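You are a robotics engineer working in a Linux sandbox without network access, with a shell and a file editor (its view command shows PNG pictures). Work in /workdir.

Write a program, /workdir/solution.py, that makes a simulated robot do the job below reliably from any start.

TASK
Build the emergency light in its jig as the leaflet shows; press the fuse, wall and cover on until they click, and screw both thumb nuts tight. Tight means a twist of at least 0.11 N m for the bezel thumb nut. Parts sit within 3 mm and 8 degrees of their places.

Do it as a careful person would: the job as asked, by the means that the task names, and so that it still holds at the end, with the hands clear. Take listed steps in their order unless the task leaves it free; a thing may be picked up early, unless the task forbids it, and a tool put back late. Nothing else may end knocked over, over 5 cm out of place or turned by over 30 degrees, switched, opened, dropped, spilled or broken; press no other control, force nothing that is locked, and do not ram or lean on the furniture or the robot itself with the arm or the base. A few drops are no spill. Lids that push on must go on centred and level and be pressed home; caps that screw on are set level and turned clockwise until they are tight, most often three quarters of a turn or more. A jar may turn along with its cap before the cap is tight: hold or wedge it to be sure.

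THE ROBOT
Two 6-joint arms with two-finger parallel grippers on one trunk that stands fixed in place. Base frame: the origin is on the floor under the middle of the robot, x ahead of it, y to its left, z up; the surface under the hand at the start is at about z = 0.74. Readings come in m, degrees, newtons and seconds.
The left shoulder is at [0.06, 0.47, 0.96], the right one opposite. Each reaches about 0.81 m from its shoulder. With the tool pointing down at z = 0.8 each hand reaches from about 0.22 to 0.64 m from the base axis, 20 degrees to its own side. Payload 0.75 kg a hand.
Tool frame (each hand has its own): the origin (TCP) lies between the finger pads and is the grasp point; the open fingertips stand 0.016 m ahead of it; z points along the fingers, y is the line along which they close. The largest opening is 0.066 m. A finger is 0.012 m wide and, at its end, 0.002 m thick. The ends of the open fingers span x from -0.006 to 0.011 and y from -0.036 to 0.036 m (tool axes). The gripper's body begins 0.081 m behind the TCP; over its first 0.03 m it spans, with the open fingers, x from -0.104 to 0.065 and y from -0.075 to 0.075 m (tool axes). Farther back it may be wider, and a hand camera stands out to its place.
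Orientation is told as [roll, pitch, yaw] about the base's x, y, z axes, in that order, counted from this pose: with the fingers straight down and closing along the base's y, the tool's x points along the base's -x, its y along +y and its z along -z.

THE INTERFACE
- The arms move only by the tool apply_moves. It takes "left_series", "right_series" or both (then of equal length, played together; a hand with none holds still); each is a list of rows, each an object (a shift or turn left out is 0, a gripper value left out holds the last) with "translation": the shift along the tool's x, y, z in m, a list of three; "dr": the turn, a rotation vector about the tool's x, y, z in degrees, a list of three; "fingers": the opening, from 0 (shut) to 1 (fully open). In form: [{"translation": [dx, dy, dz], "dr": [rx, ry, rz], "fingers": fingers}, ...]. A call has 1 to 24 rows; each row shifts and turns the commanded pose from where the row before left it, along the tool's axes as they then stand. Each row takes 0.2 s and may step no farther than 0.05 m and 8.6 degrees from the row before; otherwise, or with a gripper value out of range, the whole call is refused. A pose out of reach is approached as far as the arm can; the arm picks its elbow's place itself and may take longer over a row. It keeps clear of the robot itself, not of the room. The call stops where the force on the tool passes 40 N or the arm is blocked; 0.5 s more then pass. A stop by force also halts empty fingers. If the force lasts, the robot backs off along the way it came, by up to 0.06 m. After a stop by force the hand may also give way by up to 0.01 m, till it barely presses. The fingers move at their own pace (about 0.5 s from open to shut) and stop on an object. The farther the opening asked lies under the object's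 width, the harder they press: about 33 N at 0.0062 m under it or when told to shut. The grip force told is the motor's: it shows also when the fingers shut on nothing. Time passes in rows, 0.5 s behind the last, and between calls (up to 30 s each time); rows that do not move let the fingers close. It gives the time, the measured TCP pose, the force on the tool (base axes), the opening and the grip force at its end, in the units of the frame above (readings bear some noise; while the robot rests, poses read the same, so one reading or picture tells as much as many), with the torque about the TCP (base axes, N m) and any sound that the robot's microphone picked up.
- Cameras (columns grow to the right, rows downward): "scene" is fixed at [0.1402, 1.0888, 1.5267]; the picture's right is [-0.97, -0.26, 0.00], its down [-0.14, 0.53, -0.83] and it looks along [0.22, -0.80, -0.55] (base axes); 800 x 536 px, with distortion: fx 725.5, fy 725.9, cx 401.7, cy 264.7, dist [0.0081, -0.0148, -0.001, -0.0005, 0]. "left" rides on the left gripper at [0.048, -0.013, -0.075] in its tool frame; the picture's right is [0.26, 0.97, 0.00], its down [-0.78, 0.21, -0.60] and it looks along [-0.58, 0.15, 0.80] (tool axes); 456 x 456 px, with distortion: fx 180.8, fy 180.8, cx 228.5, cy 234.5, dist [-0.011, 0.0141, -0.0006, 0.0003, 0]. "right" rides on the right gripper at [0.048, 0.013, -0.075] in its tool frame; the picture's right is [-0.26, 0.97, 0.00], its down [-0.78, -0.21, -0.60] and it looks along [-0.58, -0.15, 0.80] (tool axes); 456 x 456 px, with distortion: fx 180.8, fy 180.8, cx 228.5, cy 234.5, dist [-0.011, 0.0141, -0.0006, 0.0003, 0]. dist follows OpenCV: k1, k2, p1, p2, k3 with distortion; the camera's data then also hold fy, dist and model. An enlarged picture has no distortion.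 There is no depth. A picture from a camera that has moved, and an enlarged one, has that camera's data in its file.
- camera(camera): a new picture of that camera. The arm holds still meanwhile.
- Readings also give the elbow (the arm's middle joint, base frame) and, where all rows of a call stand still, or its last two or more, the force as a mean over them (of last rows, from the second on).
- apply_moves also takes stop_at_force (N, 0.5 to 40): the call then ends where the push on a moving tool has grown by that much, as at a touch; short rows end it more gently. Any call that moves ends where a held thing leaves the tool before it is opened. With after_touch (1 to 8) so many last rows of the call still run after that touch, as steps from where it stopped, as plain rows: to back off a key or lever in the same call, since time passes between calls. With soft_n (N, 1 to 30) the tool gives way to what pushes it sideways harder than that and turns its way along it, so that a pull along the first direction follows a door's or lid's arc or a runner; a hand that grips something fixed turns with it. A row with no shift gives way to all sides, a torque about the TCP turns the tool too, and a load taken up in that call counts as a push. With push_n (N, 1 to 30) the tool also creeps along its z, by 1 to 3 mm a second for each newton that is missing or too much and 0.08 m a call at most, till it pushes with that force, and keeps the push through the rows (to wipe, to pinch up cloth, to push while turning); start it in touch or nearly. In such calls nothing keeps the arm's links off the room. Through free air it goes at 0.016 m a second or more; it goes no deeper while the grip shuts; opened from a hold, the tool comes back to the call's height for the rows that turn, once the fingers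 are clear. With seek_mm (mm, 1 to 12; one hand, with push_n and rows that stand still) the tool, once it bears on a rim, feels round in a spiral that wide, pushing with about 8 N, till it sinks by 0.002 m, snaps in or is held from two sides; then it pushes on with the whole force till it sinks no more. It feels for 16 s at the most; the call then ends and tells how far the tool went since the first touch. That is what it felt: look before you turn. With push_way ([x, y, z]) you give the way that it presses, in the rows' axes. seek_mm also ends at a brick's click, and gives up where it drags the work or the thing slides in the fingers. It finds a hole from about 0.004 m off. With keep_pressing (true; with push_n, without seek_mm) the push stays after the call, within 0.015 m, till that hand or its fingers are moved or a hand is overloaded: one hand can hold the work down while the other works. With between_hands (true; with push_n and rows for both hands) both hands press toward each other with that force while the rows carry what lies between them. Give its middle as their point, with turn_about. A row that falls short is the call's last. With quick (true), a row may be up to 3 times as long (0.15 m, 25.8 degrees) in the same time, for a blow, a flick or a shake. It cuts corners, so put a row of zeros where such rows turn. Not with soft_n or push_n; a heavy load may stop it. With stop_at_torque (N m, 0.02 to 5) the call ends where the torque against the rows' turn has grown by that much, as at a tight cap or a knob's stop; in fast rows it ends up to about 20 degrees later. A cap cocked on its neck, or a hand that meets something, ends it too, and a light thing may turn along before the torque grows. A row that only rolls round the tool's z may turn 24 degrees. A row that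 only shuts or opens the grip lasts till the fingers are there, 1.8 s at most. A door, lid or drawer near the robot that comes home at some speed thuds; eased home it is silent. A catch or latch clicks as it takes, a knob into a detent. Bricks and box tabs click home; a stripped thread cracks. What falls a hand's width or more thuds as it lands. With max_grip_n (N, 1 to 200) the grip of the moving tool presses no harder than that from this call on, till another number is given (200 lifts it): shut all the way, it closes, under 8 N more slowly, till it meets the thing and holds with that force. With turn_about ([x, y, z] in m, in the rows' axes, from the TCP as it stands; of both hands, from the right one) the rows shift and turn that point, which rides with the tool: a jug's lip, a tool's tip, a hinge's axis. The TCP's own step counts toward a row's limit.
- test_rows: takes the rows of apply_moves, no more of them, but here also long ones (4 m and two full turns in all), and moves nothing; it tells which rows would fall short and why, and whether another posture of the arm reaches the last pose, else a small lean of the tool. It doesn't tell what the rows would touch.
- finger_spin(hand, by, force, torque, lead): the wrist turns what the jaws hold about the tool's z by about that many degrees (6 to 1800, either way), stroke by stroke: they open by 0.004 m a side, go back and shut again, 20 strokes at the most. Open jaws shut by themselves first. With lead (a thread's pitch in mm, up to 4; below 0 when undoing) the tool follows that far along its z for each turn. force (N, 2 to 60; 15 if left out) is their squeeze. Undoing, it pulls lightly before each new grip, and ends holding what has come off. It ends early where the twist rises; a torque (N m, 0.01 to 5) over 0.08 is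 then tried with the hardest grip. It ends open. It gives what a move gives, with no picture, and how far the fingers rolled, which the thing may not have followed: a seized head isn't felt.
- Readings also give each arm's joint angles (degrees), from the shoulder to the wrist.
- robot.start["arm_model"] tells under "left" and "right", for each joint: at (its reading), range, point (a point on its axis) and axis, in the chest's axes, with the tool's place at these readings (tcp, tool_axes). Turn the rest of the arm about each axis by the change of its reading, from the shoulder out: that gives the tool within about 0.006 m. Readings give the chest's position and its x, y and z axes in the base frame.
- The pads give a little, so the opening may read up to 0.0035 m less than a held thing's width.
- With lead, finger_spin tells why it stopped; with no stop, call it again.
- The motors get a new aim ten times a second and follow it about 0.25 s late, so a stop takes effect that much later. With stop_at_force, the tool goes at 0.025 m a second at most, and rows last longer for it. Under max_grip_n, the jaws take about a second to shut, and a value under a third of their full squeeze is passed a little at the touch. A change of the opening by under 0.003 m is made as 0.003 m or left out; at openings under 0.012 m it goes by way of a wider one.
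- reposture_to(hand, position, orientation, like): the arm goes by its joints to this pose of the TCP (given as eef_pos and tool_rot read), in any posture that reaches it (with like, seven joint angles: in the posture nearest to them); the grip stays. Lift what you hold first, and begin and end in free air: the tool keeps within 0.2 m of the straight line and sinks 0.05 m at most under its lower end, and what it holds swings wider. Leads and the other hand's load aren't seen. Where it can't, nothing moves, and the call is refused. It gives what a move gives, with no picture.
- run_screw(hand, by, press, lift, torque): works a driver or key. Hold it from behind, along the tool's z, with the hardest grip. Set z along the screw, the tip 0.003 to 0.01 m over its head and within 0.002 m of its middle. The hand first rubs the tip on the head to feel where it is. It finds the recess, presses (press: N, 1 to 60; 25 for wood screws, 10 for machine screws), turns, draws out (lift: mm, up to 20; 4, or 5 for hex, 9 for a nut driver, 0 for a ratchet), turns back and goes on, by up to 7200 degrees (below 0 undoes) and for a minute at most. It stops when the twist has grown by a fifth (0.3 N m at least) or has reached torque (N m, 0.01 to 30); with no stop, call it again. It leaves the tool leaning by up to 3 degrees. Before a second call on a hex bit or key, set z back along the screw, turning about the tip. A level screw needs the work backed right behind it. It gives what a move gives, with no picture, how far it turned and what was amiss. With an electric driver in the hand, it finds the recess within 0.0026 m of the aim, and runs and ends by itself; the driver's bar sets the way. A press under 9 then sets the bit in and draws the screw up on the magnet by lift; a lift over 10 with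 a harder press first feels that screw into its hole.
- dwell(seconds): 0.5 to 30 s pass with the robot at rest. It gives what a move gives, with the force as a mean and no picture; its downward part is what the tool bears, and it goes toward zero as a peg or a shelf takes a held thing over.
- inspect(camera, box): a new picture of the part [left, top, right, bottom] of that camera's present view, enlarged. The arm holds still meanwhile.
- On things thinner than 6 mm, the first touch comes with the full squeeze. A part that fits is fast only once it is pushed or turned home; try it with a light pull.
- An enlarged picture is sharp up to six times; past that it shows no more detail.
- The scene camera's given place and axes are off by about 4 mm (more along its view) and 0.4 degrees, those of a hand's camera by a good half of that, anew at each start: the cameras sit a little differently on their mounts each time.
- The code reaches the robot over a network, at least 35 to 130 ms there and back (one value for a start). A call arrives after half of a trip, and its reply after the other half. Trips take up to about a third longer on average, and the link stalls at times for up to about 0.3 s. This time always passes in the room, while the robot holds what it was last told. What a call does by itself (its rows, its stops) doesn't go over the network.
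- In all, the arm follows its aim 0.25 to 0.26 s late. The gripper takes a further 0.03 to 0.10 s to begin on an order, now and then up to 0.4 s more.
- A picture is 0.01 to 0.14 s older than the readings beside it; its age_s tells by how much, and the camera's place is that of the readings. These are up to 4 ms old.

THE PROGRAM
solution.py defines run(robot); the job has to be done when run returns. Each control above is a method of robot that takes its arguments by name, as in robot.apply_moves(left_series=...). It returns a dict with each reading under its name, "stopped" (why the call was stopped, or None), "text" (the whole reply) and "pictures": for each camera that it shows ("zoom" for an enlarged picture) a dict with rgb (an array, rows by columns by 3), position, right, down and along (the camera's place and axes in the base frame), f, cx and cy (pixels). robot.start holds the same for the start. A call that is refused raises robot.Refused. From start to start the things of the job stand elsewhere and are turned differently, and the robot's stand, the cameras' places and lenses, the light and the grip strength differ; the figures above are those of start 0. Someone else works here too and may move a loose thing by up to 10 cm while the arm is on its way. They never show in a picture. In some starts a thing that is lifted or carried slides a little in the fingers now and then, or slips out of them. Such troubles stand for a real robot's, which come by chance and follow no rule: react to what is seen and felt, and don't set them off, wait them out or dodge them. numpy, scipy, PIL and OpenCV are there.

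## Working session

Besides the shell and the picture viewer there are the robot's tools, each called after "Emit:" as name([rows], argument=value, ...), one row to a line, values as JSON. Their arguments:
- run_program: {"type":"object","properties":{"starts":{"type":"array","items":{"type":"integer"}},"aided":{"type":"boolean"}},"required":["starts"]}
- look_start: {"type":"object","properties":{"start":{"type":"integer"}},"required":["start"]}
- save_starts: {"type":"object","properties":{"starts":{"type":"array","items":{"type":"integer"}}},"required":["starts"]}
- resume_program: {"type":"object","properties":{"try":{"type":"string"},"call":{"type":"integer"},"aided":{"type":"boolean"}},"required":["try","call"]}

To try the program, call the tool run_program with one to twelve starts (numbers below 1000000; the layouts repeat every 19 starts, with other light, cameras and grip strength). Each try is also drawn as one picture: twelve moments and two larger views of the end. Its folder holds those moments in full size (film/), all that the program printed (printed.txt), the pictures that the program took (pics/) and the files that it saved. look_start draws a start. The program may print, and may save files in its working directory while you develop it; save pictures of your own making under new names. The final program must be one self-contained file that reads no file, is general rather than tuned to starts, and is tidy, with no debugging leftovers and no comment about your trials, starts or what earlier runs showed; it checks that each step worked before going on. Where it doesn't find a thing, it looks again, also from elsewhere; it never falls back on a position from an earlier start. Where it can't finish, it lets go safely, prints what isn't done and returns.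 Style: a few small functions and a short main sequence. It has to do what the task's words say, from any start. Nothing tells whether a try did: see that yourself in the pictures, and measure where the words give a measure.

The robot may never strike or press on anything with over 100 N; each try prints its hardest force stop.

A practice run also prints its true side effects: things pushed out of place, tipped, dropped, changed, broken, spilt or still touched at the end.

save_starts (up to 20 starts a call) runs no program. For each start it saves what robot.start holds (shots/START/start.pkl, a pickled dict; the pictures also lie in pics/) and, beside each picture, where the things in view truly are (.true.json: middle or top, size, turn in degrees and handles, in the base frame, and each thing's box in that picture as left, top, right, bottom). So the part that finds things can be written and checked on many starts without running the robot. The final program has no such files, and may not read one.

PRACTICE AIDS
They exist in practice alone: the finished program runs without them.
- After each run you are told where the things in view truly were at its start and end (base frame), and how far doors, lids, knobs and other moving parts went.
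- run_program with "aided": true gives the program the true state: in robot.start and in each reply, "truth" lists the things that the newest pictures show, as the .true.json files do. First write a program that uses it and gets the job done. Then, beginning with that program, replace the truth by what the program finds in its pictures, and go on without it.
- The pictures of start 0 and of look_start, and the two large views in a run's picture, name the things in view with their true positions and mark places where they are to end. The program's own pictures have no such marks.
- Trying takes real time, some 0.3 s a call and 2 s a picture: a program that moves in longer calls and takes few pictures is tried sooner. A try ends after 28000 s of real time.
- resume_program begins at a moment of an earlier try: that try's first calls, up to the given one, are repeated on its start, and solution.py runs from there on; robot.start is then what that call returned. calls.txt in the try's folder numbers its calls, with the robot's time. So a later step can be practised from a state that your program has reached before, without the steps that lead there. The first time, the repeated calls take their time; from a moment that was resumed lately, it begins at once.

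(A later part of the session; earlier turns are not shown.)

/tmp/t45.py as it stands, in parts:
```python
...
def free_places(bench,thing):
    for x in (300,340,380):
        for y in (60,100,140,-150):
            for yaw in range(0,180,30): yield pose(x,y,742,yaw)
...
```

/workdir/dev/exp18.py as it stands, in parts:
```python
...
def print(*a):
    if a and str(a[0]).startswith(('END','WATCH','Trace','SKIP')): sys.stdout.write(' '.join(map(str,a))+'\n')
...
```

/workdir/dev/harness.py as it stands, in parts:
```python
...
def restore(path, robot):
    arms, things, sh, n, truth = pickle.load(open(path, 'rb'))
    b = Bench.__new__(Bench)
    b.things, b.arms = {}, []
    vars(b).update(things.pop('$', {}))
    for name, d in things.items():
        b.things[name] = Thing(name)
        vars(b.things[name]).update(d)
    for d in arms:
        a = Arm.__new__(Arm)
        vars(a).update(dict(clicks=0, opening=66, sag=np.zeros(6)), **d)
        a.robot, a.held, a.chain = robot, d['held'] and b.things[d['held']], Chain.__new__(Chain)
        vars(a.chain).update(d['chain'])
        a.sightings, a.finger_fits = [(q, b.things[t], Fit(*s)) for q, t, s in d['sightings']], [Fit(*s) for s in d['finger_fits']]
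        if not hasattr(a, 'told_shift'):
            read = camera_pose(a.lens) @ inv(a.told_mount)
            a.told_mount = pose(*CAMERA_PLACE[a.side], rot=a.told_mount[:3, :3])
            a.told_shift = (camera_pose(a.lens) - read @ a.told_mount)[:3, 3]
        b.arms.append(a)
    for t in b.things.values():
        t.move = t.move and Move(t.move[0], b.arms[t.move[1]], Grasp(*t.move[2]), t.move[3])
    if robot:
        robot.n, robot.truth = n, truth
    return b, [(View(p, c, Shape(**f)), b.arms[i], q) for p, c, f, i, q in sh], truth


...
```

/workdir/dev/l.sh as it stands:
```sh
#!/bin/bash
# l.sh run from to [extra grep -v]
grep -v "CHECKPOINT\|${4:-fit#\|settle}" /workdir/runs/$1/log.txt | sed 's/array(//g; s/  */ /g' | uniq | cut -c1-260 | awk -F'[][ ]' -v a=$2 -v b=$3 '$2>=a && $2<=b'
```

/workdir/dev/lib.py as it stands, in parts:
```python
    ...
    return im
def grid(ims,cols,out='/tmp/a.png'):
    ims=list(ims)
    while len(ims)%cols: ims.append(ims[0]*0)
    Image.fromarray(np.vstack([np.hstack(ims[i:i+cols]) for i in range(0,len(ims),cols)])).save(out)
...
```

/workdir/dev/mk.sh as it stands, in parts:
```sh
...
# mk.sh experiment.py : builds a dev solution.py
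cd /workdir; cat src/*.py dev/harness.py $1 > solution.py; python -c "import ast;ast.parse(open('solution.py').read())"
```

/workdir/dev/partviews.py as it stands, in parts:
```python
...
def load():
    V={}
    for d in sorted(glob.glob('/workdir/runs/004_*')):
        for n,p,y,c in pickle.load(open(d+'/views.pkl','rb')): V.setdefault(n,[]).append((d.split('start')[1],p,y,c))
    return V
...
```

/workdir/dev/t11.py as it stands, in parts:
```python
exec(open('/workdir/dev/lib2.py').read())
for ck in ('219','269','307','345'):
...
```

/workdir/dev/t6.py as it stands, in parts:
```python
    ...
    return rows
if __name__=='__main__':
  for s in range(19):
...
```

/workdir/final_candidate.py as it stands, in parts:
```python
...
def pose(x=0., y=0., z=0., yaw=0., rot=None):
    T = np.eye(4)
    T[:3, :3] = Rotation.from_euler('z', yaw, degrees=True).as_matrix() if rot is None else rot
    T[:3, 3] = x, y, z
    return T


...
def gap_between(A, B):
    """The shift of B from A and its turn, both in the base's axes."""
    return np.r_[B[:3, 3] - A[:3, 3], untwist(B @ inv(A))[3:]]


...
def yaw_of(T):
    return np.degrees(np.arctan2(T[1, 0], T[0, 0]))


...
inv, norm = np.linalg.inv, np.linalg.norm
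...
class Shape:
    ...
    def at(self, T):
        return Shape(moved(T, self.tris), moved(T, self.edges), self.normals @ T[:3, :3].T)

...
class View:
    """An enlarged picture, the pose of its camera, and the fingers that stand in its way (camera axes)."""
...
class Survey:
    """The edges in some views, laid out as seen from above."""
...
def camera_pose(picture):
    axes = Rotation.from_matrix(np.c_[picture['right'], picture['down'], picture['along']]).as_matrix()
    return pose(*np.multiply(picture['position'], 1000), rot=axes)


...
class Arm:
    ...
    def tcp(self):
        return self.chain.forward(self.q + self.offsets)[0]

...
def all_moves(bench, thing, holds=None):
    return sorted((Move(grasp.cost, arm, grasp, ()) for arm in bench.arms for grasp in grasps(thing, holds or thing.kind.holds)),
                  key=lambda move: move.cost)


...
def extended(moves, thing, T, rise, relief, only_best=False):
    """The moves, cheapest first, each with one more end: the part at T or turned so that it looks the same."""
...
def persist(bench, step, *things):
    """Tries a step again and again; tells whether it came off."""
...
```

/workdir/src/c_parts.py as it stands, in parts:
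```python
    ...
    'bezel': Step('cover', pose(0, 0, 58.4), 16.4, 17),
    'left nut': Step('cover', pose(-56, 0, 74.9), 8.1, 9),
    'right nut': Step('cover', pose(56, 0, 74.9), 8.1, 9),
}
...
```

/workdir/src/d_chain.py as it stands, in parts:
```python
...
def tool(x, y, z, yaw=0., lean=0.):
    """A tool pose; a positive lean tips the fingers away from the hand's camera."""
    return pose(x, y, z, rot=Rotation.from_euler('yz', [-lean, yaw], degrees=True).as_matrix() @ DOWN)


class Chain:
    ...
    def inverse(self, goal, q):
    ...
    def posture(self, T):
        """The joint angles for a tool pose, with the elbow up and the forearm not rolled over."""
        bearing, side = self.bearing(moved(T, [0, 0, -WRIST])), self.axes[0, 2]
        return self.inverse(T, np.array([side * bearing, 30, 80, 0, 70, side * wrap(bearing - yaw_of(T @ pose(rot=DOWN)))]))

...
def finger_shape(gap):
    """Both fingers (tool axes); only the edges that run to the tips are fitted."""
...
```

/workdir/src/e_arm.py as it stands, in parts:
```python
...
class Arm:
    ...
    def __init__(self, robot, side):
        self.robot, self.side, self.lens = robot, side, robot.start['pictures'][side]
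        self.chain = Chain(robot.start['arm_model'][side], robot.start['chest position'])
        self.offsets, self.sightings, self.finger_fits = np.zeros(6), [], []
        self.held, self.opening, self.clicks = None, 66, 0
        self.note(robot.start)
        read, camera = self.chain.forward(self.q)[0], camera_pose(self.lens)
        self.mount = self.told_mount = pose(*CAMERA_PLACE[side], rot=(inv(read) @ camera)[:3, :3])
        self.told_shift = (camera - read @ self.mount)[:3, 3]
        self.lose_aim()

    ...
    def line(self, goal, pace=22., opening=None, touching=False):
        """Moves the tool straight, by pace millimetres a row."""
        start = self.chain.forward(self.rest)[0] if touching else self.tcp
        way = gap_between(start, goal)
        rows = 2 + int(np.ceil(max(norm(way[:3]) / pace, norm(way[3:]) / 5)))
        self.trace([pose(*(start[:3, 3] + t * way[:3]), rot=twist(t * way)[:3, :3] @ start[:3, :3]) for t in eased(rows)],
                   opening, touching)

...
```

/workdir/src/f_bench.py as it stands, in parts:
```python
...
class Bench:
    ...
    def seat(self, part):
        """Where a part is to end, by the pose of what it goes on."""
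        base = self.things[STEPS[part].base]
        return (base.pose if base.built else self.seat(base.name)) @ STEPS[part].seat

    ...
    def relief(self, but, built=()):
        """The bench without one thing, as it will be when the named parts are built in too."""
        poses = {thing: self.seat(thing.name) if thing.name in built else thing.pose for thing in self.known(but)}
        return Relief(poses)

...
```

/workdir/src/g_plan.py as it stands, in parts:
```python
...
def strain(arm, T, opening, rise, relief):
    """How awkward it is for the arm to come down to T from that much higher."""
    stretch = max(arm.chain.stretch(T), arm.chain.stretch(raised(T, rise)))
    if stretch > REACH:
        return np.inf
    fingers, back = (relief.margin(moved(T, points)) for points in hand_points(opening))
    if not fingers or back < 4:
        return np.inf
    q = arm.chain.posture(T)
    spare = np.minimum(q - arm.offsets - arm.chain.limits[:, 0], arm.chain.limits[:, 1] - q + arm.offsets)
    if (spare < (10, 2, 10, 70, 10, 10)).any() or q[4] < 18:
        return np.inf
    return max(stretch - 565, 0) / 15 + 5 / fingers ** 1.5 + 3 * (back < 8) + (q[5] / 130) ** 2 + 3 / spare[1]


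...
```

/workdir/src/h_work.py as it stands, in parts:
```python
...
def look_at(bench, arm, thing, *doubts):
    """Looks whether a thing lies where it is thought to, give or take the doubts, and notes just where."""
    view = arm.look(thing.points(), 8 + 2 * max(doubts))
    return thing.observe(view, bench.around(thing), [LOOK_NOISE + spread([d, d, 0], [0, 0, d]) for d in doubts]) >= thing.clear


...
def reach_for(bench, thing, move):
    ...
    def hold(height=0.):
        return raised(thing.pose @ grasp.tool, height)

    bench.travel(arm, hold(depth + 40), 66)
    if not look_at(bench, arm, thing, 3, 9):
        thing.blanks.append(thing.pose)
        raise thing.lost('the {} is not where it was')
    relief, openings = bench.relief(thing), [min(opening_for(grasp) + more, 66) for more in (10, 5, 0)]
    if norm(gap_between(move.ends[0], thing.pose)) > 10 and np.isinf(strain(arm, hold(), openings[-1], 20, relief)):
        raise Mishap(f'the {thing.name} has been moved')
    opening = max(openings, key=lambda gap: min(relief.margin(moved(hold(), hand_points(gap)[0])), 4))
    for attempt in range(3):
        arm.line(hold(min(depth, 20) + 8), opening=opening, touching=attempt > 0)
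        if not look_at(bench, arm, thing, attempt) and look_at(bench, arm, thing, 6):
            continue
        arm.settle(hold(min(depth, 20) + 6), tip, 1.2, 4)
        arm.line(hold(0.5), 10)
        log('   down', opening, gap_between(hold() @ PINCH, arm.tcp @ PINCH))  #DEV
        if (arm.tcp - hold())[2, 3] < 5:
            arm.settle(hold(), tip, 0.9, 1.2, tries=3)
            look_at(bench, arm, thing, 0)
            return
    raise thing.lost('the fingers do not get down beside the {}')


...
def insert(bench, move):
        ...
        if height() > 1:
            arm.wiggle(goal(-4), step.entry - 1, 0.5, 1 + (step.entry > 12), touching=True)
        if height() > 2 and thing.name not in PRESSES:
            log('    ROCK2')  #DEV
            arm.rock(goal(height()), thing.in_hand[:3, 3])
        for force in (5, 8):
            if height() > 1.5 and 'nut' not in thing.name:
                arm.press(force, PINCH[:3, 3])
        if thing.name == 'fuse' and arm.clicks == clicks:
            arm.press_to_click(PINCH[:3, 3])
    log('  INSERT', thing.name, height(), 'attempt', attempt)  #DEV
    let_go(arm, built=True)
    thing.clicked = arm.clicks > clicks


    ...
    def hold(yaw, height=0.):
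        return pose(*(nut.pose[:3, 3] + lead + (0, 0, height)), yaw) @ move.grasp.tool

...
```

```bash
cd /workdir; dev/l.sh 043_start39 575 600 'settle' | cut -c1-230; echo; dev/l.sh 043_start49 612 655 'settle' | grep -v "held\|truth" | cut -c1-230;  echo; dev/l.sh 043_start55 620 635 'settle' | grep -v "held\|truth"| cut -c1-230
```

```text
[575 946] fit#240 left nut m=0.94 n=356 d=[-0.12 -0.03 -0.17 -0.02 0.03 0.26]
[576 948] gripped left nut gap 16.3 width 17.8 slip [-1.08 0.62 -0.86 -0.42 0.02 -0.11] 33.5
[580 956] fit#241 work m=0.90 n=391 d=[ 0.87 0.56 -2.05 -0.11 0.02 -0.24]
[580 956] fit#242 held left nut m=0.90 n=131 d=[-0.02 0.02 -0.13 0.1 0.2 -0.01]
[580 956] held [0.9, 0.9, 0.91]
[582 958] fit#243 work m=0.92 n=382 d=[-0.13 -0.01 0.14 -0.03 -0. -0.09]
[582 958] fit#244 held left nut m=0.94 n=246 d=[-0.13 0.04 0.07 0.07 0.04 0. ]
[582 958] held [0.94, 0.94, 0.94]
[584 963] at [ 0.05 0.81 7.8 0.3 -0.02 -0.34] [-0.6, -1.7, 4.1]
[584 963] ROCK
[584 963] at [ 0.05 0.81 7.8 0.3 -0.02 -0.34] [-0.6, -1.7, 4.1]
[585 969] at [-1.04 -1.06 2.22 -0.73 0.78 -0.44] [-8.3, -11.1, 1.8]
[586 971] at [ 0.76 1.92 2.02 0.33 -0.26 -0.02] [-6.7, -9.5, 2.9]
[586 971] ROCK2
[586 971] at [ 0.76 1.92 2.02 0.33 -0.26 -0.02] [-6.7, -9.5, 2.9]
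[587 976] at [-0.29 -0.1 1.47 0.01 0.27 -0.13] [3.1, 2.8, 7.4]
[587 976] INSERT left nut 1.4702179457239026 attempt 0
[591 980] fit#245 work m=0.83 n=475 d=[-0.47 0.33 0.4 -0.02 0.01 -0.07]
[591 980] fit#246 seated left nut m=0.91 n=337 d=[ 1.1 -1.28 2.32 -0.65 -0. -0.35]
[591 980] seated [(0.82, [ 0.26, -0.07, 1.17, -0.43, 0.03, 0.01])), (0.87, [ 0.58, -0.56, 1.68, -0.42, 0.17, 0.02])), (0.91, [ 1.1 , -1.28, 2.32, -0.65, -0. , -0.35]))]
[591 980] truth None ([474., 20., 767.]), 'yaw', -90.0, 'tilt', 0, [0.752, 0.782])
[591 980] RESULT left nut [ 1.1 -1.28 2.32 -0.65 -0. -0.35] False
[591 980] MISHAP the left nut does not sit in its place
[596 986] fit#247 work m=0.82 n=515 d=[ 0.4 -0.91 -1.26 -0.11 0.03 0.01]
[596 986] fit#248 seated left nut m=0.87 n=252 d=[ 0.06 0.09 0.6 -0.47 -0.01 -0.02]
[596 986] seated [(0.87, [ 0.06, 0.09, 0.6 , -0.47, -0.01, -0.02])), (0.89, [ 0.34, -0.21, 1.09, -0.65, 0.15, -0.06])), (0.9, [ 0.73, -0.54, 1.62, -0.8 , 0.07, -0.74]))]
[596 986] truth None ([474., 20., 767.]), 'yaw', -90.0, 'tilt', 0, [0.752, 0.782])
[596 986] RESULT left nut [ 0.06 0.09 0.6 -0.47 -0.01 -0.02] False
[596 986] PLAN right nut right cost 1.1 direct 1.1 lean 20 grasp [0. 0. 9.71] 0 to [478.63 -36.39 884.13] 45 stretch [346, 549] room [[8, 8], [8, 8]]
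[599 993] fit#249 right nut m=0.87 n=249 d=[-4.22 1.7 0.01 -0. -0.01 0.36]

[612 1005] fit#247 work m=0.84 n=480 d=[-0.08 -0.02 0.08 0.05 0.01 0.09]
[614 1011] at [-0.58 0.55 8.15 0.63 -0.65 0.43] [-3.5, -4.5, 3.3]
[614 1011] ROCK
[614 1011] at [-0.58 0.55 8.15 0.63 -0.65 0.43] [-3.5, -4.5, 3.3]
[615 1016] at [-2.92 0.38 2.21 -0.28 0.19 0.61] [4.3, 6.4, 4.5]
[616 1018] at [-0.97 1.75 1.92 0.82 -0.33 0.2 ] [-7.9, -10.1, 4.8]
[616 1018] INSERT left nut 1.9232530712220068 attempt 1
[620 1022] fit#249 work m=0.79 n=512 d=[-0.55 0.44 0.01 0.06 0.03 -0.07]
[620 1022] fit#250 seated left nut m=0.86 n=378 d=[-0.41 -1.49 2.13 1.28 -0.6 -0.07]
[620 1022] seated [(0.81, [-0.94, -1.1 , 1.13, 0.88, -0.57, -0.01])), (0.86, [-0.41, -1.49, 2.13, 1.28, -0.6 , -0.07])), (0.88, [-0.17, -2.2 , 2.79, 0.17, -0.19, 0.74]))]
[620 1022] RESULT left nut [-0.41 -1.49 2.13 1.28 -0.6 -0.07] False
[620 1022] MISHAP the left nut does not sit in its place
[625 1028] fit#251 work m=0.75 n=595 d=[ 0.08 -0.6 -0.97 0.21 0.17 -0.12]
[625 1028] fit#252 seated left nut m=0.85 n=257 d=[-0.93 -1.13 0.71 0.94 -0.64 0. ]
[625 1028] seated [(0.85, [-0.93, -1.13, 0.71, 0.94, -0.64, 0. ])), (0.86, [-0.49, -1.31, 1.91, 1.5 , -0.62, 0.06])), (0.88, [-0.46, -1.66, 2.22, 0.77, -0.35, 0.34]))]
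[625 1028] RESULT left nut [-0.93 -1.13 0.71 0.94 -0.64 0. ] False
[625 1028] PLAN right nut right cost 0.6 direct 0.6 lean 10 grasp [0. 0. 8.87] 0 to [422.67 -86.04 883.08] 45 stretch [289, 515] room [[8, 8], [8, 8]]
[628 1034] fit#253 right nut m=0.80 n=254 d=[-4.54 -0.99 0.43 -0. -0.04 -0.36]
[630 1036] fit#254 right nut m=0.82 n=388 d=[-0.48 -0.01 0.59 -0. -0.06 0.12]
[632 1038] down 35.8 [ 0.67 0.2 1.23 -0.11 0.18 0.32]
[633 1038] fit#255 right nut m=0.88 n=433 d=[-0.16 0.3 0.11 -0.01 0. 0.04]
[634 1040] gripped right nut gap 16.4 width 17.8 slip [ 0.91 0.35 0.92 -0.04 -0.26 0.23] 33.1
[637 1044] fit#256 work m=0.70 n=253 d=[ 0.52 0.33 -0.93 0.3 -0.2 -0.03]
[639 1046] fit#258 work m=0.83 n=249 d=[ 0.12 -0.03 -0.07 0.09 0.01 0.04]
[641 1052] at [-0.33 0.17 2.51 0.27 0.21 -0.32] [-7.3, -8.1, -0.5]
[642 1054] at [ 0.58 0.72 2.4 0.56 -0.08 -0.3 ] [-1.2, -2.9, 8.7]
[642 1054] ROCK2
[642 1054] at [ 0.58 0.72 2.4 0.56 -0.08 -0.3 ] [-1.2, -2.9, 8.7]
[643 1059] at [-0.29 0.07 2.43 0.06 0.14 -0.26] [4.0, 4.2, 7.0]
[643 1059] INSERT right nut 2.430224858249858 attempt 0
[647 1062] fit#260 work m=0.72 n=433 d=[-0.3 0.42 0.22 0.05 0.08 -0.1 ]
[647 1062] fit#261 seated right nut m=0.84 n=345 d=[-0.18 -0.37 2.78 0.65 -0.38 0.04]
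[647 1062] seated [(0.79, [-0.56, 0.13, 1.12, 0.13, -0.44, 0.01])), (0.84, [-0.18, -0.37, 2.78, 0.65, -0.38, 0.04])), (0.84, [-0.16, -0.53, 2.97, 0.43, -0.29, -0.01]))]
[647 1062] RESULT right nut [-0.18 -0.37 2.78 0.65 -0.38 0.04] False
[647 1062] MISHAP the right nut does not sit in its place
[651 1067] fit#262 work m=0.67 n=346 d=[-0.2 -0.18 -0.65 0.37 -0.01 -0.1 ]
[651 1067] fit#263 seated right nut m=0.91 n=271 d=[-0.2 -0.26 2.77 0.46 -0.77 0.01]
[651 1067] seated [(0.86, [-0.5 , -0.16, 0.76, 0.05, -0.52, 0.03])), (0.91, [-0.2 , -0.26, 2.77, 0.46, -0.77, 0.01])), (0.91, [-0.19, -0.31, 2.79, 0.32, -0.8 , 0.15]))]
[651 1067] RESULT right nut [-0.2 -0.26 2.77 0.46 -0.77 0.01] False
[654 1074] fit#264 work m=0.79 n=485 d=[ 0.68 0.01 -0.61 0.12 0.09 -0.52]
[654 1074] fit#265 seated right nut m=0.81 n=239 d=[ 0.13 0.25 1.1 -0.13 0.03 0.03]
[654 1074] seated [(0.81, [ 0.13, 0.25, 1.1 , -0.13, 0.03, 0.03])), (0.84, [-0.35, -0.12, 1.89, 0.01, -0.2 , 0.08])), (0.84, [-0.72, -0.37, 2.35, 0.01, -0.11, 0.69]))]
[654 1074] RESULT right nut [ 0.13 0.25 1.1 -0.13 0.03 0.03] False
[654 1074] STROKES left nut left cost 3.4 lean 20 119.99999999999997

[620 996] at [-1.13 0.23 2.33 -0.35 0.59 0.06] [5.5, 5.5, 3.3]
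[621 998] at [ 1.82 0.78 2.52 0.59 -0.31 -0.05] [-12.3, -13.4, 2.2]
[621 998] ROCK2
[621 998] at [ 1.82 0.78 2.52 0.59 -0.31 -0.05] [-12.3, -13.4, 2.2]
[622 1003] at [-0.08 0.53 2.12 -0.08 0.29 0.15] [-9.7, -9.2, 1.2]
[622 1003] INSERT right nut 2.1246599090934524 attempt 0
[626 1007] fit#253 work m=0.71 n=409 d=[-0.42 0.03 0.44 0.01 0.11 -0.12]
[626 1007] fit#254 seated right nut m=0.87 n=356 d=[-0.32 -0.29 3.11 -0.04 -0.39 -0.03]
[626 1007] seated [(0.83, [-0.76, 0.35, 1.43, -0.3 , -0.56, -0. ])), (0.87, [-0.32, -0.29, 3.11, -0.04, -0.39, -0.03])), (0.88, [-0.34, -0.48, 3.31, -0.34, -0.12, 0.49]))]
[626 1007] RESULT right nut [-0.32 -0.29 3.11 -0.04 -0.39 -0.03] False
[626 1007] MISHAP the right nut does not sit in its place
[630 1011] fit#255 work m=0.68 n=456 d=[ 0.9 -0.51 -0.49 -0.56 -0.05 -0.01]
[630 1011] fit#256 seated right nut m=0.85 n=255 d=[-0.84 0.4 0.86 -0.31 -0.66 0. ]
[630 1011] seated [(0.85, [-0.84, 0.4 , 0.86, -0.31, -0.66, 0. ])), (0.87, [-0.42, 0.06, 2.34, -0.11, -0.67, -0.01])), (0.87, [-0.61, 0.16, 1.99, -0.15, -0.45, -0.05]))]
[630 1011] RESULT right nut [-0.84 0.4 0.86 -0.31 -0.66 0. ] False
[630 1011] STROKES left nut left cost 3.4 lean 20 119.99999999999997
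[633 1019] fit#257 left nut m=0.87 n=245 d=[-0.51 -0.35 0.36 -0.01 0.01 -0.04]
[635 1020] fit#258 left nut m=0.89 n=390 d=[-0.4 -0.05 -0.36 0.03 0.03 -0.08]
```

```bash
cd /workdir; grep -h "RESULT" runs/043_start*/log.txt | sed 's/.*RESULT //; s/\[/ /; s/\]/ /' | python3 -c "
import sys,re,collections,numpy as np
d=collections.defaultdict(list)
for l in sys.stdin:
    m=re.match(r'([a-z ]+?) +(-?\d.*|None.*)',l); n=m.group(1)
    if m.group(2).startswith('None'): d[n].append(None); continue
    d[n].append([float(x) for x in m.group(2).split()[:6]])
np.set_printoptions(precision=1,suppress=True)
for n,v in d.items():
    a=np.array([x for x in v if x]); print(n,len(v),'none',v.count(None),'maxabs',abs(a).max(0),'shift max',np.linalg.norm(a[:,:3],axis=1).max().round(1),'turn max',np.linalg.norm(a[:,3:],axis=1).max().round(1))
"; grep -h "INSERT" runs/043_start*/log.txt | awk '{print $NF}' | sort | uniq -c;  grep "INSERT" runs/043_start*/log.txt | grep -v "attempt [01]" | cut -c1-150; for s in 39 41 42 46 47 49 50 52 54 55; do echo $s $(grep -h "stroke" runs/043_start$s/log.txt | awk '{ if ($4==0 && NR>1) printf "| last %s %s %s n=%s ",a,b,c,n; a=b;b=c;c=$6;n=$4; if($4==3) printf "free %s ",$6} END{printf "| last %s %s %s n=%s\n",a,b,c,n}'); done
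```

```text
chassis 11 none 0 maxabs [0.3 0.2 0.7 0.4 0.3 0.2] shift max 0.7 turn max 0.5
black contact 11 none 0 maxabs [0.3 0.4 0.2 0.2 0.5 0.3] shift max 0.4 turn max 0.6
red contact 11 none 0 maxabs [0.2 0.3 0.4 0.3 0.5 0.5] shift max 0.5 turn max 0.7
board 11 none 0 maxabs [0.3 0.5 1.2 5.5 0.3 0.3] shift max 1.2 turn max 5.5
relay 11 none 0 maxabs [0.3 0.3 0.7 0.3 2.2 0.5] shift max 0.7 turn max 2.2
fuse 11 none 0 maxabs [0.3 0.2 0.6 0.9 0.4 0.5] shift max 0.6 turn max 1.0
capacitor 11 none 0 maxabs [0.3 0.2 0.3 0.3 0.5 0. ] shift max 0.5 turn max 0.5
wall 11 none 0 maxabs [0.3 0.1 0.4 0.5 0.3 0.5] shift max 0.4 turn max 0.6
socket 11 none 0 maxabs [0.4 0.4 0.3 0.6 0.3 0.2] shift max 0.4 turn max 0.6
switch 11 none 0 maxabs [0.3 0.5 0.2 0.6 0.3 0.6] shift max 0.5 turn max 0.8
cover 11 none 0 maxabs [0.9 0.9 1.6 0.8 0.6 0.9] shift max 1.8 turn max 1.1
sink 10 none 0 maxabs [0.3 0.4 1.1 0.6 0.7 0.4] shift max 1.2 turn max 0.9
left led 10 none 0 maxabs [0.6 0.4 0.8 0.2 0.4 0. ] shift max 1.0 turn max 0.5
right led 10 none 0 maxabs [0.3 0.5 0.8 0.3 0.4 0. ] shift max 1.0 turn max 0.5
left cup 10 none 0 maxabs [0.7 0.8 0.9 0.4 0.5 0. ] shift max 1.1 turn max 0.6
right cup 10 none 0 maxabs [0.7 0.8 0.5 0.5 0.6 0. ] shift max 0.9 turn max 0.6
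lens 10 none 0 maxabs [1.2 1.6 0.7 0.6 1.2 1.1] shift max 1.7 turn max 1.3
bezel 10 none 0 maxabs [1.6 0.8 1.7 0.7 0.7 0.8] shift max 2.1 turn max 0.9
left nut 12 none 0 maxabs [1.4 1.5 2.3 1.3 1.2 0.3] shift max 2.9 turn max 1.4
right nut 13 none 0 maxabs [1.6 0.6 3.1 0.7 1.3 0. ] shift max 3.1 turn max 1.3
    193 0
     14 1
      3 2
      1 4
runs/043_start39/log.txt:[465 762]   INSERT right led 0.4506897906355789 attempt 2
runs/043_start46/log.txt:[561 894]   INSERT right led 0.07635237273836992 attempt 2
runs/043_start49/log.txt:[493 812]   INSERT right led -1.3911479581071262 attempt 2
runs/043_start54/log.txt:[190 310]   INSERT chassis 0.06611215856605668 attempt 4
39 free 0.1 | last 0.23 0.24 0.23 n=21 free 0.09 | last 0.3 0.28 0.27 n=27
41 free 0.03 | last 0.22 0.2 0.17 n=21 free 0.12 | last 0.27 0.27 0.32 n=22
42 free 0.04 | last 0.21 0.23 0.26 n=21 free 0.04 | last 0.17 0.24 0.23 n=20
46 free 0.08 | last 0.26 0.25 0.26 n=27 free 0.07 | last 0.24 0.29 0.31 n=26
47 free 0.11 | last 0.27 0.29 0.29 n=27 free 0.08 | last 0.25 0.28 0.3 n=21
49 free 0.1 | last 0.33 0.33 0.34 n=21 free 0.05 | last 0.25 0.22 0.16 n=21
50 free 0.12 | last 0.23 0.31 0.29 n=21 free 0.09 | last 0.17 0.24 0.18 n=20
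52 free 0.02 | last 0.3 0.26 0.3 n=21 free 0.06 | last 0.25 0.24 0.27 n=21
54 free 0.05 | last 0.29 0.24 0.26 n=21 free 0.01 | last 0.26 0.22 0.22 n=21
55 free 0.09 | last 0.24 0.24 0.24 n=21 free 0.12 | last 0.31 0.28 0.3 n=28
```

```bash
cd /workdir; for f in runs/*/log.txt; do awk -v f=$f '/gripped/{g=$0} /TEXT.*left the tool/{print f, g, "->", $1}' $f; done | sed 's/  */ /g' | cut -c1-80,150-; grep -h "stroke" runs/043_start49/log.txt | cut -c1-60 | awk 'NR%2==0' | tr '\n' ';'; echo; for s in 39 41 42 46 47 49 50 52 54 55; do echo $s $(grep -h "stroke" runs/043_start$s/log.txt | awk '{ if ($4==0) printf "%s | first %s ",l,$8; l=$8} END{print l}'); done
```

```text
runs/034_start24/log.txt [699 1070] gripped right nut gap 16.4 width 17.8 slip [
runs/043_start42/log.txt [578 895] gripped lens gap 42.8 width 43.7 slip [ 0.7 0
runs/043_start46/log.txt [463 733] gripped sink gap 43.1 width 44 slip [-0.92 0.
runs/043_start46/log.txt [649 1030] gripped bezel gap 50.6 width 51.8 slip [-0.6
runs/043_start54/log.txt [112 165] gripped chassis gap 35.6 width 36 slip [ 0.19
runs/043_start54/log.txt [493 786] gripped sink gap 43.2 width 44 slip [ 0.44 -0
[674 1107]   stroke 1 twist 0.04 left 6.8 miss [-0.73 -0.19 ;[683 1127]   stroke 3 twist 0.1 left 6.7 miss [ 0.33  0.86 -;[692 1147]   stroke 5 twist 0.11 left 6.4 miss [-0.29  0.06 ;[701 1167]   stroke 7 twist 0.09 left 5.9 miss [ 0.61 -0.11 ;[710 1187]   stroke 9 twist 0.09 left 5.4 miss [-0.87 -0.47 ;[719 1207]   stroke 11 twist 0.11 left 4.7 miss [-0.46 -0.12;[728 1228]   stroke 13 twist 0.12 left 4.2 miss [-0.1  -0.12;[737 1248]   stroke 15 twist 0.1 left 4.0 miss [-0.07 -0.57 ;[746 1268]   stroke 17 twist 0.12 left 3.3 miss [0.27 0.46 0;[755 1288]   stroke 19 twist 0.33 left 3.1 miss [ 0.55  0.23;[764 1309]   stroke 21 twist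 0.34 left 3.0 miss [ 0.09 -0.81;[785 1345]   stroke 1 twist 0.04 left 7.7 miss [-1.09 -1.66 ;[794 1365]   stroke 3 twist 0.05 left 7.1 miss [-0.36 -1.1  ;[803 1386]   stroke 5 twist 0.04 left 6.6 miss [-0.87 -1.79 ;[812 1406]   stroke 7 twist 0.02 left 6.0 miss [-0.14  0.09 ;[821 1427]   stroke 9 twist 0.01 left 5.5 miss [ 0.34 -1.35 ;[830 1447]   stroke 11 twist 0.02 left 4.9 miss [-0.8  -0.98;[839 1468]   stroke 13 twist 0.08 left 4.3 miss [ 0.22 -0.52;[848 1488]   stroke 15 twist 0.02 left 3.8 miss [ 0.4  -1.04;[857 1508]   stroke 17 twist 0.01 left 3.2 miss [ 0.58 -0.12;[866 1528]   stroke 19 twist 0.25 left 2.8 miss [ 0.84  0.25;[875 1548]   stroke 21 twist 0.16 left 2.7 miss [ 0.99 -0.81;
39 | first 6.9 1.9 | first 6.1 1.3
41 | first 6.6 2.0 | first 6.4 2.2
42 | first 6.0 0.8 | first 5.9 0.9
46 | first 5.5 1.2 | first 5.0 0.4
47 | first 6.2 1.5 | first 6.8 2.2
49 | first 6.6 3.0 | first 8.0 2.7
50 | first 4.9 0.5 | first 6.7 1.4
52 | first 5.9 1.4 | first 5.3 0.7
54 | first 5.9 1.4 | first 5.3 0.6
55 | first 6.0 1.2 | first 6.8 1.9
```

```bash
cd /workdir; python3 - <<'EOF'
def sub(p,a,b):
    s=open(p).read(); assert s.count(a)==1,(p,a,s.count(a)); open(p,'w').write(s.replace(a,b))
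sub('src/e_arm.py',"self.held, self.opening, self.clicks = None, 66, 0","self.held, self.opening, self.clicks, self.balks = None, 66, 0, []")
sub('src/g_plan.py','''    """How awkward it is for the arm to come down to T from that much higher."""''','''    """How awkward it is for the arm to come down to T from that much higher; more so where it has been blocked before."""''')
sub('src/g_plan.py','''    return max(stretch - 565, 0) / 15 + 5 / fingers ** 1.5 + 3 * (back < 8) + (q[5] / 130) ** 2 + 3 / spare[1]
''','''    blocked = sum(norm(gap_between(T, balk) / (2, 2, 2, 1, 1, 1)) < 18 for balk in arm.balks)
    return max(stretch - 565, 0) / 15 + 5 / fingers ** 1.5 + 3 * (back < 8) + (q[5] / 130) ** 2 + 3 / spare[1] + 8 * blocked
''')
sub('src/h_work.py','''    for attempt in range(3):
        arm.line(hold(min(depth, 20) + 8)''','''    arm.balks.append(hold())
    for attempt in range(3):
        arm.line(hold(min(depth, 20) + 8)''')
sub('src/h_work.py','''            look_at(bench, arm, thing, 0)
            return
''','''            look_at(bench, arm, thing, 0)
            arm.balks.pop()
            return
''')
sub('src/h_work.py',"if thing.name == 'fuse' and arm.clicks == clicks:","if thing.name in ('fuse', 'cover') and arm.clicks == clicks:")
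sub('src/c_parts.py',"pose(-56, 0, 74.9), 8.1, 9)","pose(-56, 0, 76.2), 6.8, 8)")
sub('src/c_parts.py',"pose(56, 0, 74.9), 8.1, 9)","pose(56, 0, 76.2), 6.8, 8)")
sub('dev/harness.py',"dict(clicks=0, opening=66, sag=np.zeros(6))","dict(clicks=0, opening=66, sag=np.zeros(6), balks=[])")
EOF
cat > dev/exp28.py <<'EOF'
LIMIT=600
def dev_run(robot):
    p=np.array(robot.start['left_eef_pos'])*1000
    best=None
    for s in (45,50,52,54):
        b,_,_=restore('/workdir/runs/043_start%d/ck_held_cover.pkl'%s,None)
        d=norm(np.array(b.arms[0].reply['left_eef_pos'])*1000-p)
        if best is None or d<best[0]: best=d,s
    bench,_,_=restore('/workdir/runs/043_start%d/ck_held_cover.pkl'%best[1],robot)
    T=bench.things
    persist(bench,fit_part,T['cover'])
    if best[1]==45: persist(bench,fit_part,T['sink'])
    persist(bench,clear_away)
EOF
dev/mk.sh dev/exp28.py; grep -h "CHECKPOINT held cover" runs/043_start{45,50,52,54}/log.txt
```

```text
[396 635] CHECKPOINT held cover call 396
[349 553] CHECKPOINT held cover call 349
[358 566] CHECKPOINT held cover call 358
[449 721] CHECKPOINT held cover call 449
```

Emit:
resume_program(try="043_start45", call=396, aided=true)

```text
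start 45: the program ran to its end; ended at 832 s after 108 calls; force stops 0; side effects: none; picture: runs/046_start45/film.png
truly, at the start (base frame, m): light chassis middle [0.346, 0.3, 0.759], turned -90.0 degrees; heat sink middle [0.383, 0.159, 0.754], turned 120.0 degrees; lamp lens middle [0.331, -0.019, 0.746], turned 66.0 degrees; reflector cup middle [0.49, 0.186, 0.756], turned -90.0 degrees; led module middle [0.638, 0.2, 0.748], turned 111.0 degrees; reflector cup middle [0.593, -0.042, 0.752], turned -124.0 degrees; led module middle [0.546, 0.115, 0.752], turned 22.0 degrees; lens bezel middle [0.54, -0.276, 0.75], turned -84.0 degrees; red battery contact middle [0.378, -0.21, 0.763], turned -84.0 degrees; black battery contact middle [0.31, -0.217, 0.763], turned -84.0 degrees; changeover relay middle [0.323, -0.273, 0.762], turned -84.0 degrees; charger board middle [0.386, -0.267, 0.757], turned -84.0 degrees; capacitor middle [0.328, -0.33, 0.757], turned -84.0 degrees; switch panel middle [0.462, -0.222, 0.761], turned -84.0 degrees; socket panel middle [0.466, -0.294, 0.761], turned -84.0 degrees; housing wall middle [0.454, 0.3, 0.772], turned -90.0 degrees
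truly, at the end (base frame, m): light chassis middle [0.474, -0.03, 0.767], turned -90.0 degrees; heat sink middle [0.383, 0.159, 0.754], turned 119.0 degrees; lamp lens middle [0.331, -0.019, 0.746], turned 66.0 degrees; reflector cup middle [0.49, 0.186, 0.756], turned -90.0 degrees; led module middle [0.638, 0.2, 0.748], turned 111.0 degrees; reflector cup middle [0.371, -0.112, 0.752], turned -95.0 degrees; led module middle [0.546, 0.115, 0.752], turned 22.0 degrees; lens bezel middle [0.537, -0.277, 0.75], turned -84.0 degrees; red battery contact middle [0.494, -0.007, 0.777], turned -90.0 degrees; switch panel middle [0.443, -0.058, 0.797], turned -90.0 degrees; socket panel middle [0.474, -0.095, 0.797], turned 0.0 degrees; housing wall middle [0.474, -0.03, 0.786], turned -90.0 degrees; lamp cover middle [0.474, -0.03, 0.851], turned -90.0 degrees; bezel thumb nut middle [0.392, -0.329, 0.754], turned -84.0 degrees; bezel thumb nut middle [0.397, -0.379, 0.754], turned -84.0 degrees; electrical parts tray middle [0.43, -0.289, 0.746], turned -84.0 degrees
no arm can bring the sink to its place
no arm can bring the sink to its place
no arm can bring the sink to its place
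no arm can bring the sink to its place
no arm can bring the sink to its place
no arm can bring the sink to its place
no arm can bring the sink to its place
no arm can bring the sink to its place
END calls 504 clock 831.9 real 148 cpu 45
```

```bash
cd /workdir; dev/l.sh 046_start45 405 450 'settle' | cut -c1-200; cat src/b_vision.py | sed -n 120,252p; ls runs/046_start45/pics | head -30 | tr '\n' ' '
```

```text
[406 649] fit#4 work m=0.00 n=0 d=[ 0. 0. 0. 0. -0. 0.]
[406 649] fit#5 held cover m=0.69 n=443 d=[ 0.83 0.07 0. 0.05 -0.33 -0.07]
[406 649] held [0.69, 0.71, 0.73]
[408 655] at [-0.66 0.88 2.67 -0.09 -0.09 0.15] [5.0, -4.1, -4.8]
[409 657] at [-0.39 -0.09 2.63 -0.08 0.16 -0. ] [12.4, -10.3, -2.1]
[410 658] at [-1.3 1.34 2.1 0.12 0.41 -0.17] [2.0, -2.7, 4.5]
[412 661] press 8 [467.88 -24.88 836.7 ] [11.1, -10.8, 7.4] 51.6
[413 662] press 13 [467.78 -24.88 836.71] [-0.4, -0.7, 11.3] 51.6
[414 664] TEXT apply_moves ['heard: snap'] 'snap'
[414 664] press 18 [468.35 -25.4 835.8 ] [9.0, -8.5, 15.4] 51.6
[414 664] at [-0.93 1.03 1. 0.12 0.17 -0.31] [9.0, -8.5, 15.4]
[414 664] INSERT cover 1.004417993926495 attempt 0
[418 668] fit#6 work m=0.19 n=821 d=[-0.62 0.1 0.37 0. 0.02 0.29]
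[418 668] fit#7 seated cover m=0.63 n=531 d=[-0.73 -0.44 0.82 0.02 -0.2 -0.13]
[418 668] seated [(0.63, [-0.73, -0.44, 0.82, 0.02, -0.2 , -0.13])), (0.63, [-0.82, -0.49, 1.12, -0.12, 0.08, -0.14])), (0.63, [-0.89, -0.53, 1.16, -0.13, 0.1 , -0.15]))]
[418 668] truth None ([474., -30., 767.]), 'yaw', -90.0, 'tilt', 0, [0.752, 0.782])
[418 668] RESULT cover [-0.73 -0.44 0.82 0.02 -0.2 -0.13] True
[426 685] MISHAP no arm can bring the sink to its place
[437 704] MISHAP no arm can bring the sink to its place
[447 724] MISHAP no arm can bring the sink to its place

def settle_edges(view, T, P, way, cov, x, widths):
    """Draws the edge points onto the picture's edges. Gives the twist, its weight and the share of edges met."""
    prior = inv(cov)
    for width in widths:
        here = T @ twist(x)
        uv, normal = project_edges(view, here, P, way)
        offset, clear = edge_candidates(view, uv, normal, int(3 * width + 2))
        J, step = edge_jacobian(view, here, P, normal), np.zeros(6)
        for _ in range(5):
            miss = offset - (J @ step)[:, None]
            met = clear * np.exp(-(miss / width) ** 2 / 2)
            w = met / (met.sum(1, keepdims=True) + 0.2) / (width ** 2 * max(5, len(P) / 60))
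            weight = (J.T * w.sum(1)) @ J
            step += np.linalg.solve(weight + prior, J.T @ (w * miss).sum(1) - prior @ (x + step))
        x = untwist(twist(x) @ twist(step))
    return x, weight, met.max(1).mean()


Fit = namedtuple('Fit', 'pose weight match points')


def fit(view, shape, T, cov, others=NOTHING, tries=3, tolerance=0.3):
    """The pose of a shape that is thought to be at T, give or take cov."""
    to_camera = inv(view.camera)
    seen, others = to_camera @ T, others.at(to_camera)
    P, way = edge_points(view, shape, seen, others)
    if len(P) < 25:
        return Fit(T, np.zeros((6, 6)), 0., 0)
    J = edge_jacobian(view, seen, P, project_edges(view, seen, P, way)[1])
    doubt = np.sqrt(((J @ cov) * J).sum(1).mean())
    finest = max(0.9, tolerance * view.f / moved(seen, P)[:, 2].mean())
    blur = max(doubt / 7, finest)
    guesses = likely_twists(view, seen, P, way, cov, blur, tries) if doubt > 2 * finest else [np.zeros(6)]
    trials = [settle_edges(view, seen, P, way, cov, x, np.geomspace(1.5 * blur, finest, 4)) for x in guesses]
    x = max(trials, key=lambda t: t[2] - t[0] @ np.linalg.solve(cov, t[0]) / 300)[0]
    P, way = edge_points(view, shape, seen @ twist(x), others)
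    if len(P) < 25:
        return Fit(T, np.zeros((6, 6)), 0., 0)
    x, weight, match = settle_edges(view, seen, P, way, cov, x, [1.5 * finest, finest, finest])
    return Fit(T @ twist(x), weight, match, len(P))


def likeliest(fits):
    """Which of the fits to believe; a later one has to be clearly better."""
    return int(np.argmax([seen.match - 0.04 * k for k, seen in enumerate(fits)]))


# ---------------------------------------------------------------- searching the bench

TABLE = 740.
BENCH = np.array([[220., -600.], [820., 500.]])


class Survey:
    """The edges in some views, laid out as seen from above."""

    def __init__(self, views, area=BENCH):
        self.views, self.area, self.sheets = views, area, [self.flatten(view) for view in views]

    @staticmethod
    def flatten(view, cell=0.6):
        eye = view.camera[:3, 3]
        rays = np.c_[(rect(*view.size) + view.size / 2 - view.centre) / view.f, np.ones(4)] @ view.camera[:3, :3].T
        corners = eye[:2] + rays[:, :2] * (eye[2] - TABLE) / np.maximum(-rays[:, 2:], 0.7)
        low = corners.min(0)
        size = tuple(((corners.max(0) - low) / cell).astype(int))
        K = np.array([[view.f, 0, view.centre[0]], [0, view.f, view.centre[1]], [0, 0, 1]])
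        warp = K @ (inv(view.camera) @ pose(*low, TABLE))[:3, [0, 1, 3]] * [cell, cell, 1]
        free = np.zeros(view.rgb.shape[:2], np.uint8)
        free[3:-3, 3:-3] = 1
        for tri in view.fingers.tris[view.fingers.tris[..., 2].min(1) > 2]:
            cv2.fillConvexPoly(free, view.pixels(tri).astype(np.int32), 0)
        tone, free = (cv2.warpPerspective(a, warp, size, flags=cv2.WARP_INVERSE_MAP | cv2.INTER_LINEAR)
                      for a in (view.tone, cv2.erode(free, np.ones((7, 7)))))
        return np.dstack([grain(tone, free > 0), np.ones_like(free)]) * free[..., None], low, cell, eye

    def erase(self, corners, rim=7):
        """Takes the edges of a thing out, so that no other is seen in them."""
        for sheet, low, fine, eye in self.sheets:
            P = corners[corners[:, 2] < eye[2] - 60]
            shadow = eye[:2] + (P[:, :2] - eye[:2]) * (eye[2] - TABLE) / (eye[2] - P[:, 2:])
            hull = cv2.convexHull(((shadow - low) / fine).astype(np.int32))
            cv2.fillConvexPoly(sheet, hull, (0, 0, 0))
            cv2.polylines(sheet, [hull], True, (0, 0, 0), int(rim / fine))

    def layer(self, z, cell):
        """The mean edge directions at height z, and how many views show each place; rows run along y."""
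        total = 0
        for sheet, low, fine, eye in self.sheets:
            gain = (eye[2] - TABLE) / (eye[2] - z)
            warp = np.c_[np.eye(2) * gain, eye[:2] + (self.area[0] - eye[:2]) * gain - low] / fine
            total = total + cv2.warpAffine(sheet, warp, tuple(np.ptp(self.area, axis=0).astype(int)),
                                           flags=cv2.WARP_INVERSE_MAP | cv2.INTER_LINEAR)
        mean = cv2.GaussianBlur(total[..., :2] / np.maximum(total[..., 2:], 1), (0, 0), 0.6 * cell)
        return np.ascontiguousarray(mean[::cell, ::cell]), total[::cell, ::cell, 2]

    def room(self):
        """For each square millimetre, how far the nearest edge or unseen place is."""
        edges, shown = self.layer(TABLE + 4, 1)
        bare = (norm(cv2.GaussianBlur(edges, (0, 0), 1.5), axis=2) < 0.2) & (shown > 0.5)
        return cv2.distanceTransform(np.pad(bare[1:-1, 1:-1], 1).astype(np.uint8), cv2.DIST_L2, 3)

    def search(self, shape, yaws, count, fine=False):
        """The poses at which the shape's level edges are met best on all its sides; yaws is the range to try."""
        above = View({'rgb': np.zeros((456, 456, 3)), 'f': 380, 'cx': 228, 'cy': 228}, pose(0, 0, 400, rot=DOWN))
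        P, way = edge_points(above, shape, inv(above.camera))
        level = np.flatnonzero((abs(way[:, 2]) < 0.1) & (P[:, 2] < 100))
        radius = norm(P[level, :2], axis=1).max()
        cell = 3 if radius > 60 and not fine else 2 if radius > 30 else 1
        level = level[np.linspace(0, len(level) - 1, 200 if fine else 70).astype(int)]
        heights = 2 + 2 * np.round(P[level, 2] / 2)
        pad = int(radius / cell) + 2
        layers = {z: np.pad(self.layer(TABLE + z, cell)[0], ((pad, pad), (pad, pad), (0, 0))) for z in set(heights)}
        rows, columns = np.array(layers[heights[0]].shape[:2]) - 2 * pad
        P, way, lengthwise = P[level], way[level], abs(way[level, 0]) > abs(way[level, 1])
        _, sides, counts = np.unique(2 * lengthwise + (np.where(lengthwise, P[:, 1], P[:, 0]) > 0), False, True, True)
        best, turn = np.full((rows, columns), -1, np.float32), np.zeros((rows, columns))
        for yaw in np.arange(*yaws, np.clip(np.degrees(1.5 * cell / radius), 1.5, 15)):
            spots = np.round(moved(pose(yaw=yaw), P)[:, :2] / cell).astype(int) + pad
            met = np.zeros((len(counts), rows, columns, 2), np.float32)
            for (i, j), z, side, wanted in zip(spots, heights, sides, -doubled(moved(pose(yaw=yaw), way))):
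                met[side] += cv2.multiply(layers[z][j:j + rows, i:i + columns], (*(wanted / counts[side]).tolist(), 0, 0))
            met = met[..., 0] + met[..., 1]
            score = 0.7 * met.min(0) + 0.3 * met.mean(0)
            turn[score > best] = yaw
            best = np.maximum(best, score)
        found = []
        for _ in range(count):
            j, i = np.unravel_index(best.argmax(), best.shape)
            found.append((best[j, i], pose(*(self.area[0] + (i * cell, j * cell)), TABLE + 2, turn[j, i])))
            cv2.circle(best, (int(i), int(j)), max(pad // 2, 12 // cell), -1, -1)
        return found
446_zoom.json 446_zoom.png 449_zoom.json 449_zoom.png 452_zoom.json 452_zoom.png 464_zoom.json 464_zoom.png 468_zoom.json 468_zoom.png 469_zoom.json 469_zoom.png 472_zoom.json 472_zoom.png 473_zoom.json 473_zoom.png 479_zoom.json 479_zoom.png 480_zoom.json 480_zoom.png 483_zoom.json 483_zoom.png 484_zoom.json 484_zoom.png 490_zoom.json 490_zoom.png 491_zoom.json 491_zoom.png 494_zoom.json 494_zoom.png 
```

```bash
cd /workdir; export OMP_NUM_THREADS=1 OPENBLAS_NUM_THREADS=1; ls runs/046_start45/pics | tr '\n' ' ' | cut -c1-700; sed -n 18,34p runs/046_start45/calls.txt | tr '\n' ';'; echo; tail -112 runs/046_start45/calls.txt | sed -n 22,36p | tr '\n' ';'; cat runs/046_start45/pics/$(ls runs/046_start45/pics | grep json | tail -1) | tr -d ' \n' | cut -c1-600
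```

```text
446_zoom.json 446_zoom.png 449_zoom.json 449_zoom.png 452_zoom.json 452_zoom.png 464_zoom.json 464_zoom.png 468_zoom.json 468_zoom.png 469_zoom.json 469_zoom.png 472_zoom.json 472_zoom.png 473_zoom.json 473_zoom.png 479_zoom.json 479_zoom.png 480_zoom.json 480_zoom.png 483_zoom.json 483_zoom.png 484_zoom.json 484_zoom.png 490_zoom.json 490_zoom.png 491_zoom.json 491_zoom.png 494_zoom.json 494_zoom.png 495_zoom.json 495_zoom.png 500_zoom.json 500_zoom.png 501_zoom.json 501_zoom.png 504_zoom.json 504_zoom.png 505_zoom.json 505_zoom.png 512_zoom.json 512_zoom.png 513_zoom.json 513_zoom.png 516_zoom.json 516_zoom.png 517_zoom.json 517_zoom.png 522_zoom.json 522_zoom.png 523_zoom.json 523_zoom.pn
18 25.5 s apply_moves;19 25.7 s inspect;20 27.5 s apply_moves;21 30.5 s apply_moves;22 31.7 s apply_moves;23 31.9 s inspect;24 33.4 s apply_moves;25 36.1 s apply_moves;26 37.6 s apply_moves;27 37.7 s inspect;28 39.3 s apply_moves;29 42.7 s apply_moves;30 45.8 s apply_moves;31 45.9 s inspect;32 49.2 s apply_moves;33 49.3 s inspect;34 50.7 s apply_moves;
414 663.5 s apply_moves;415 664.9 s apply_moves;416 666.0 s apply_moves;417 667.8 s apply_moves;418 667.9 s inspect;419 674.7 s apply_moves;420 678.2 s apply_moves;421 678.3 s inspect;422 678.4 s inspect;423 681.6 s apply_moves;424 684.8 s apply_moves;425 684.9 s inspect;426 685.0 s inspect;427 686.2 s apply_moves;428 687.1 s apply_moves;{"position":[0.3497,-0.0681,1.028],"right":[0.0728,0.9965,0.0405],"down":[0.8099,-0.0828,0.5806],"along":[0.582,-0.0095,-0.8132],"f":435.6,"cx":25.4,"cy":535.1,"age_s":0.036}
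```

```bash
cd /workdir; export OMP_NUM_THREADS=1 OPENBLAS_NUM_THREADS=1; cat > /tmp/t47.py <<'EOF'
exec(open('/workdir/dev/lib2.py').read())
from PIL import Image
b,_,_=restore('/workdir/runs/043_start45/ck_after_fit_the_cover.pkl',None)
T=b.things
def view(arm,n):
    p=json.load(open('/workdir/runs/046_start45/pics/%d_zoom.json'%n)); p['rgb']=np.array(Image.open('/workdir/runs/046_start45/pics/%d_zoom.png'%n).convert('RGB'))
    arm.q=arm.chain.inverse(pose(*-arm.told_shift)@camera_pose(p)@inv(arm.told_mount),arm.chain.posture(camera_pose(p)@inv(arm.told_mount)))
    return View(p,arm.tcp@arm.mount,finger_shape(66).at(inv(arm.mount))),arm,arm.q
V={0:[view(b.arms[0],n) for n in (468,469)],1:[view(b.arms[1],n) for n in (472,473)]}
b.survey=lambda arm,spots:V[b.arms.index(arm)]
if __name__=='__main__':
    room=Survey([v for k in V for v,_,_ in V[k]]).room()
    s=T['sink']
    pl=list(free_places(b,s)); print(len(pl),sorted({(int(p[0,3]),int(p[1,3])) for p in pl}))
    im=np.clip(room*10,0,255).astype(np.uint8)[300:900,:400]
    Image.fromarray(np.hstack([np.dstack([im]*3)[::-1]]+[np.vstack([cv2.resize(v.rgb,(300,300)) for v,_,_ in V[k]]) for k in V])).save('/tmp/a.png')
    now=b.relief(s); moves=all_moves(b,s)
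    seating=extended(moves,s,b.seat('sink'),20,now)
    for m in seating[:8]: print('seat',m.cost,m.arm and m.arm.side,m.arm and round(np.degrees(np.arcsin(-m.grasp.tool[2,0]))))
    f=extended(moves,s,s.pose,20,now)
    for m in f[:5]: print('fetch',m.cost,m.arm and m.arm.side,m.arm and round(np.degrees(np.arcsin(-m.grasp.tool[2,0]))))
    for p in pl[::1+len(pl)//30]:
        print(p[:2,3],round(yaw_of(p)),extended(f,s,p,20,now,True)[0].cost,extended(seating,s,p,20,now,True)[0].cost)
EOF
timeout 250 python3 /tmp/t47.py
```

```text
0 []
seat 1.1603330583177547 right 15
seat 1.1603330583177547 right 15
seat 1.17148044648712 right 20
seat 1.17148044648712 right 20
seat 1.5093430783004416 right 25
seat 1.5093430783004416 right 25
seat 1.9693269507686875 right 15
seat 1.9693269507686875 right 15
fetch 0.3290222759911888 left 10
fetch 0.3290222759911888 left 10
fetch 0.38762294434457545 left 5
fetch 0.38762294434457556 left 5
fetch 0.4044401309751096 left 15
```

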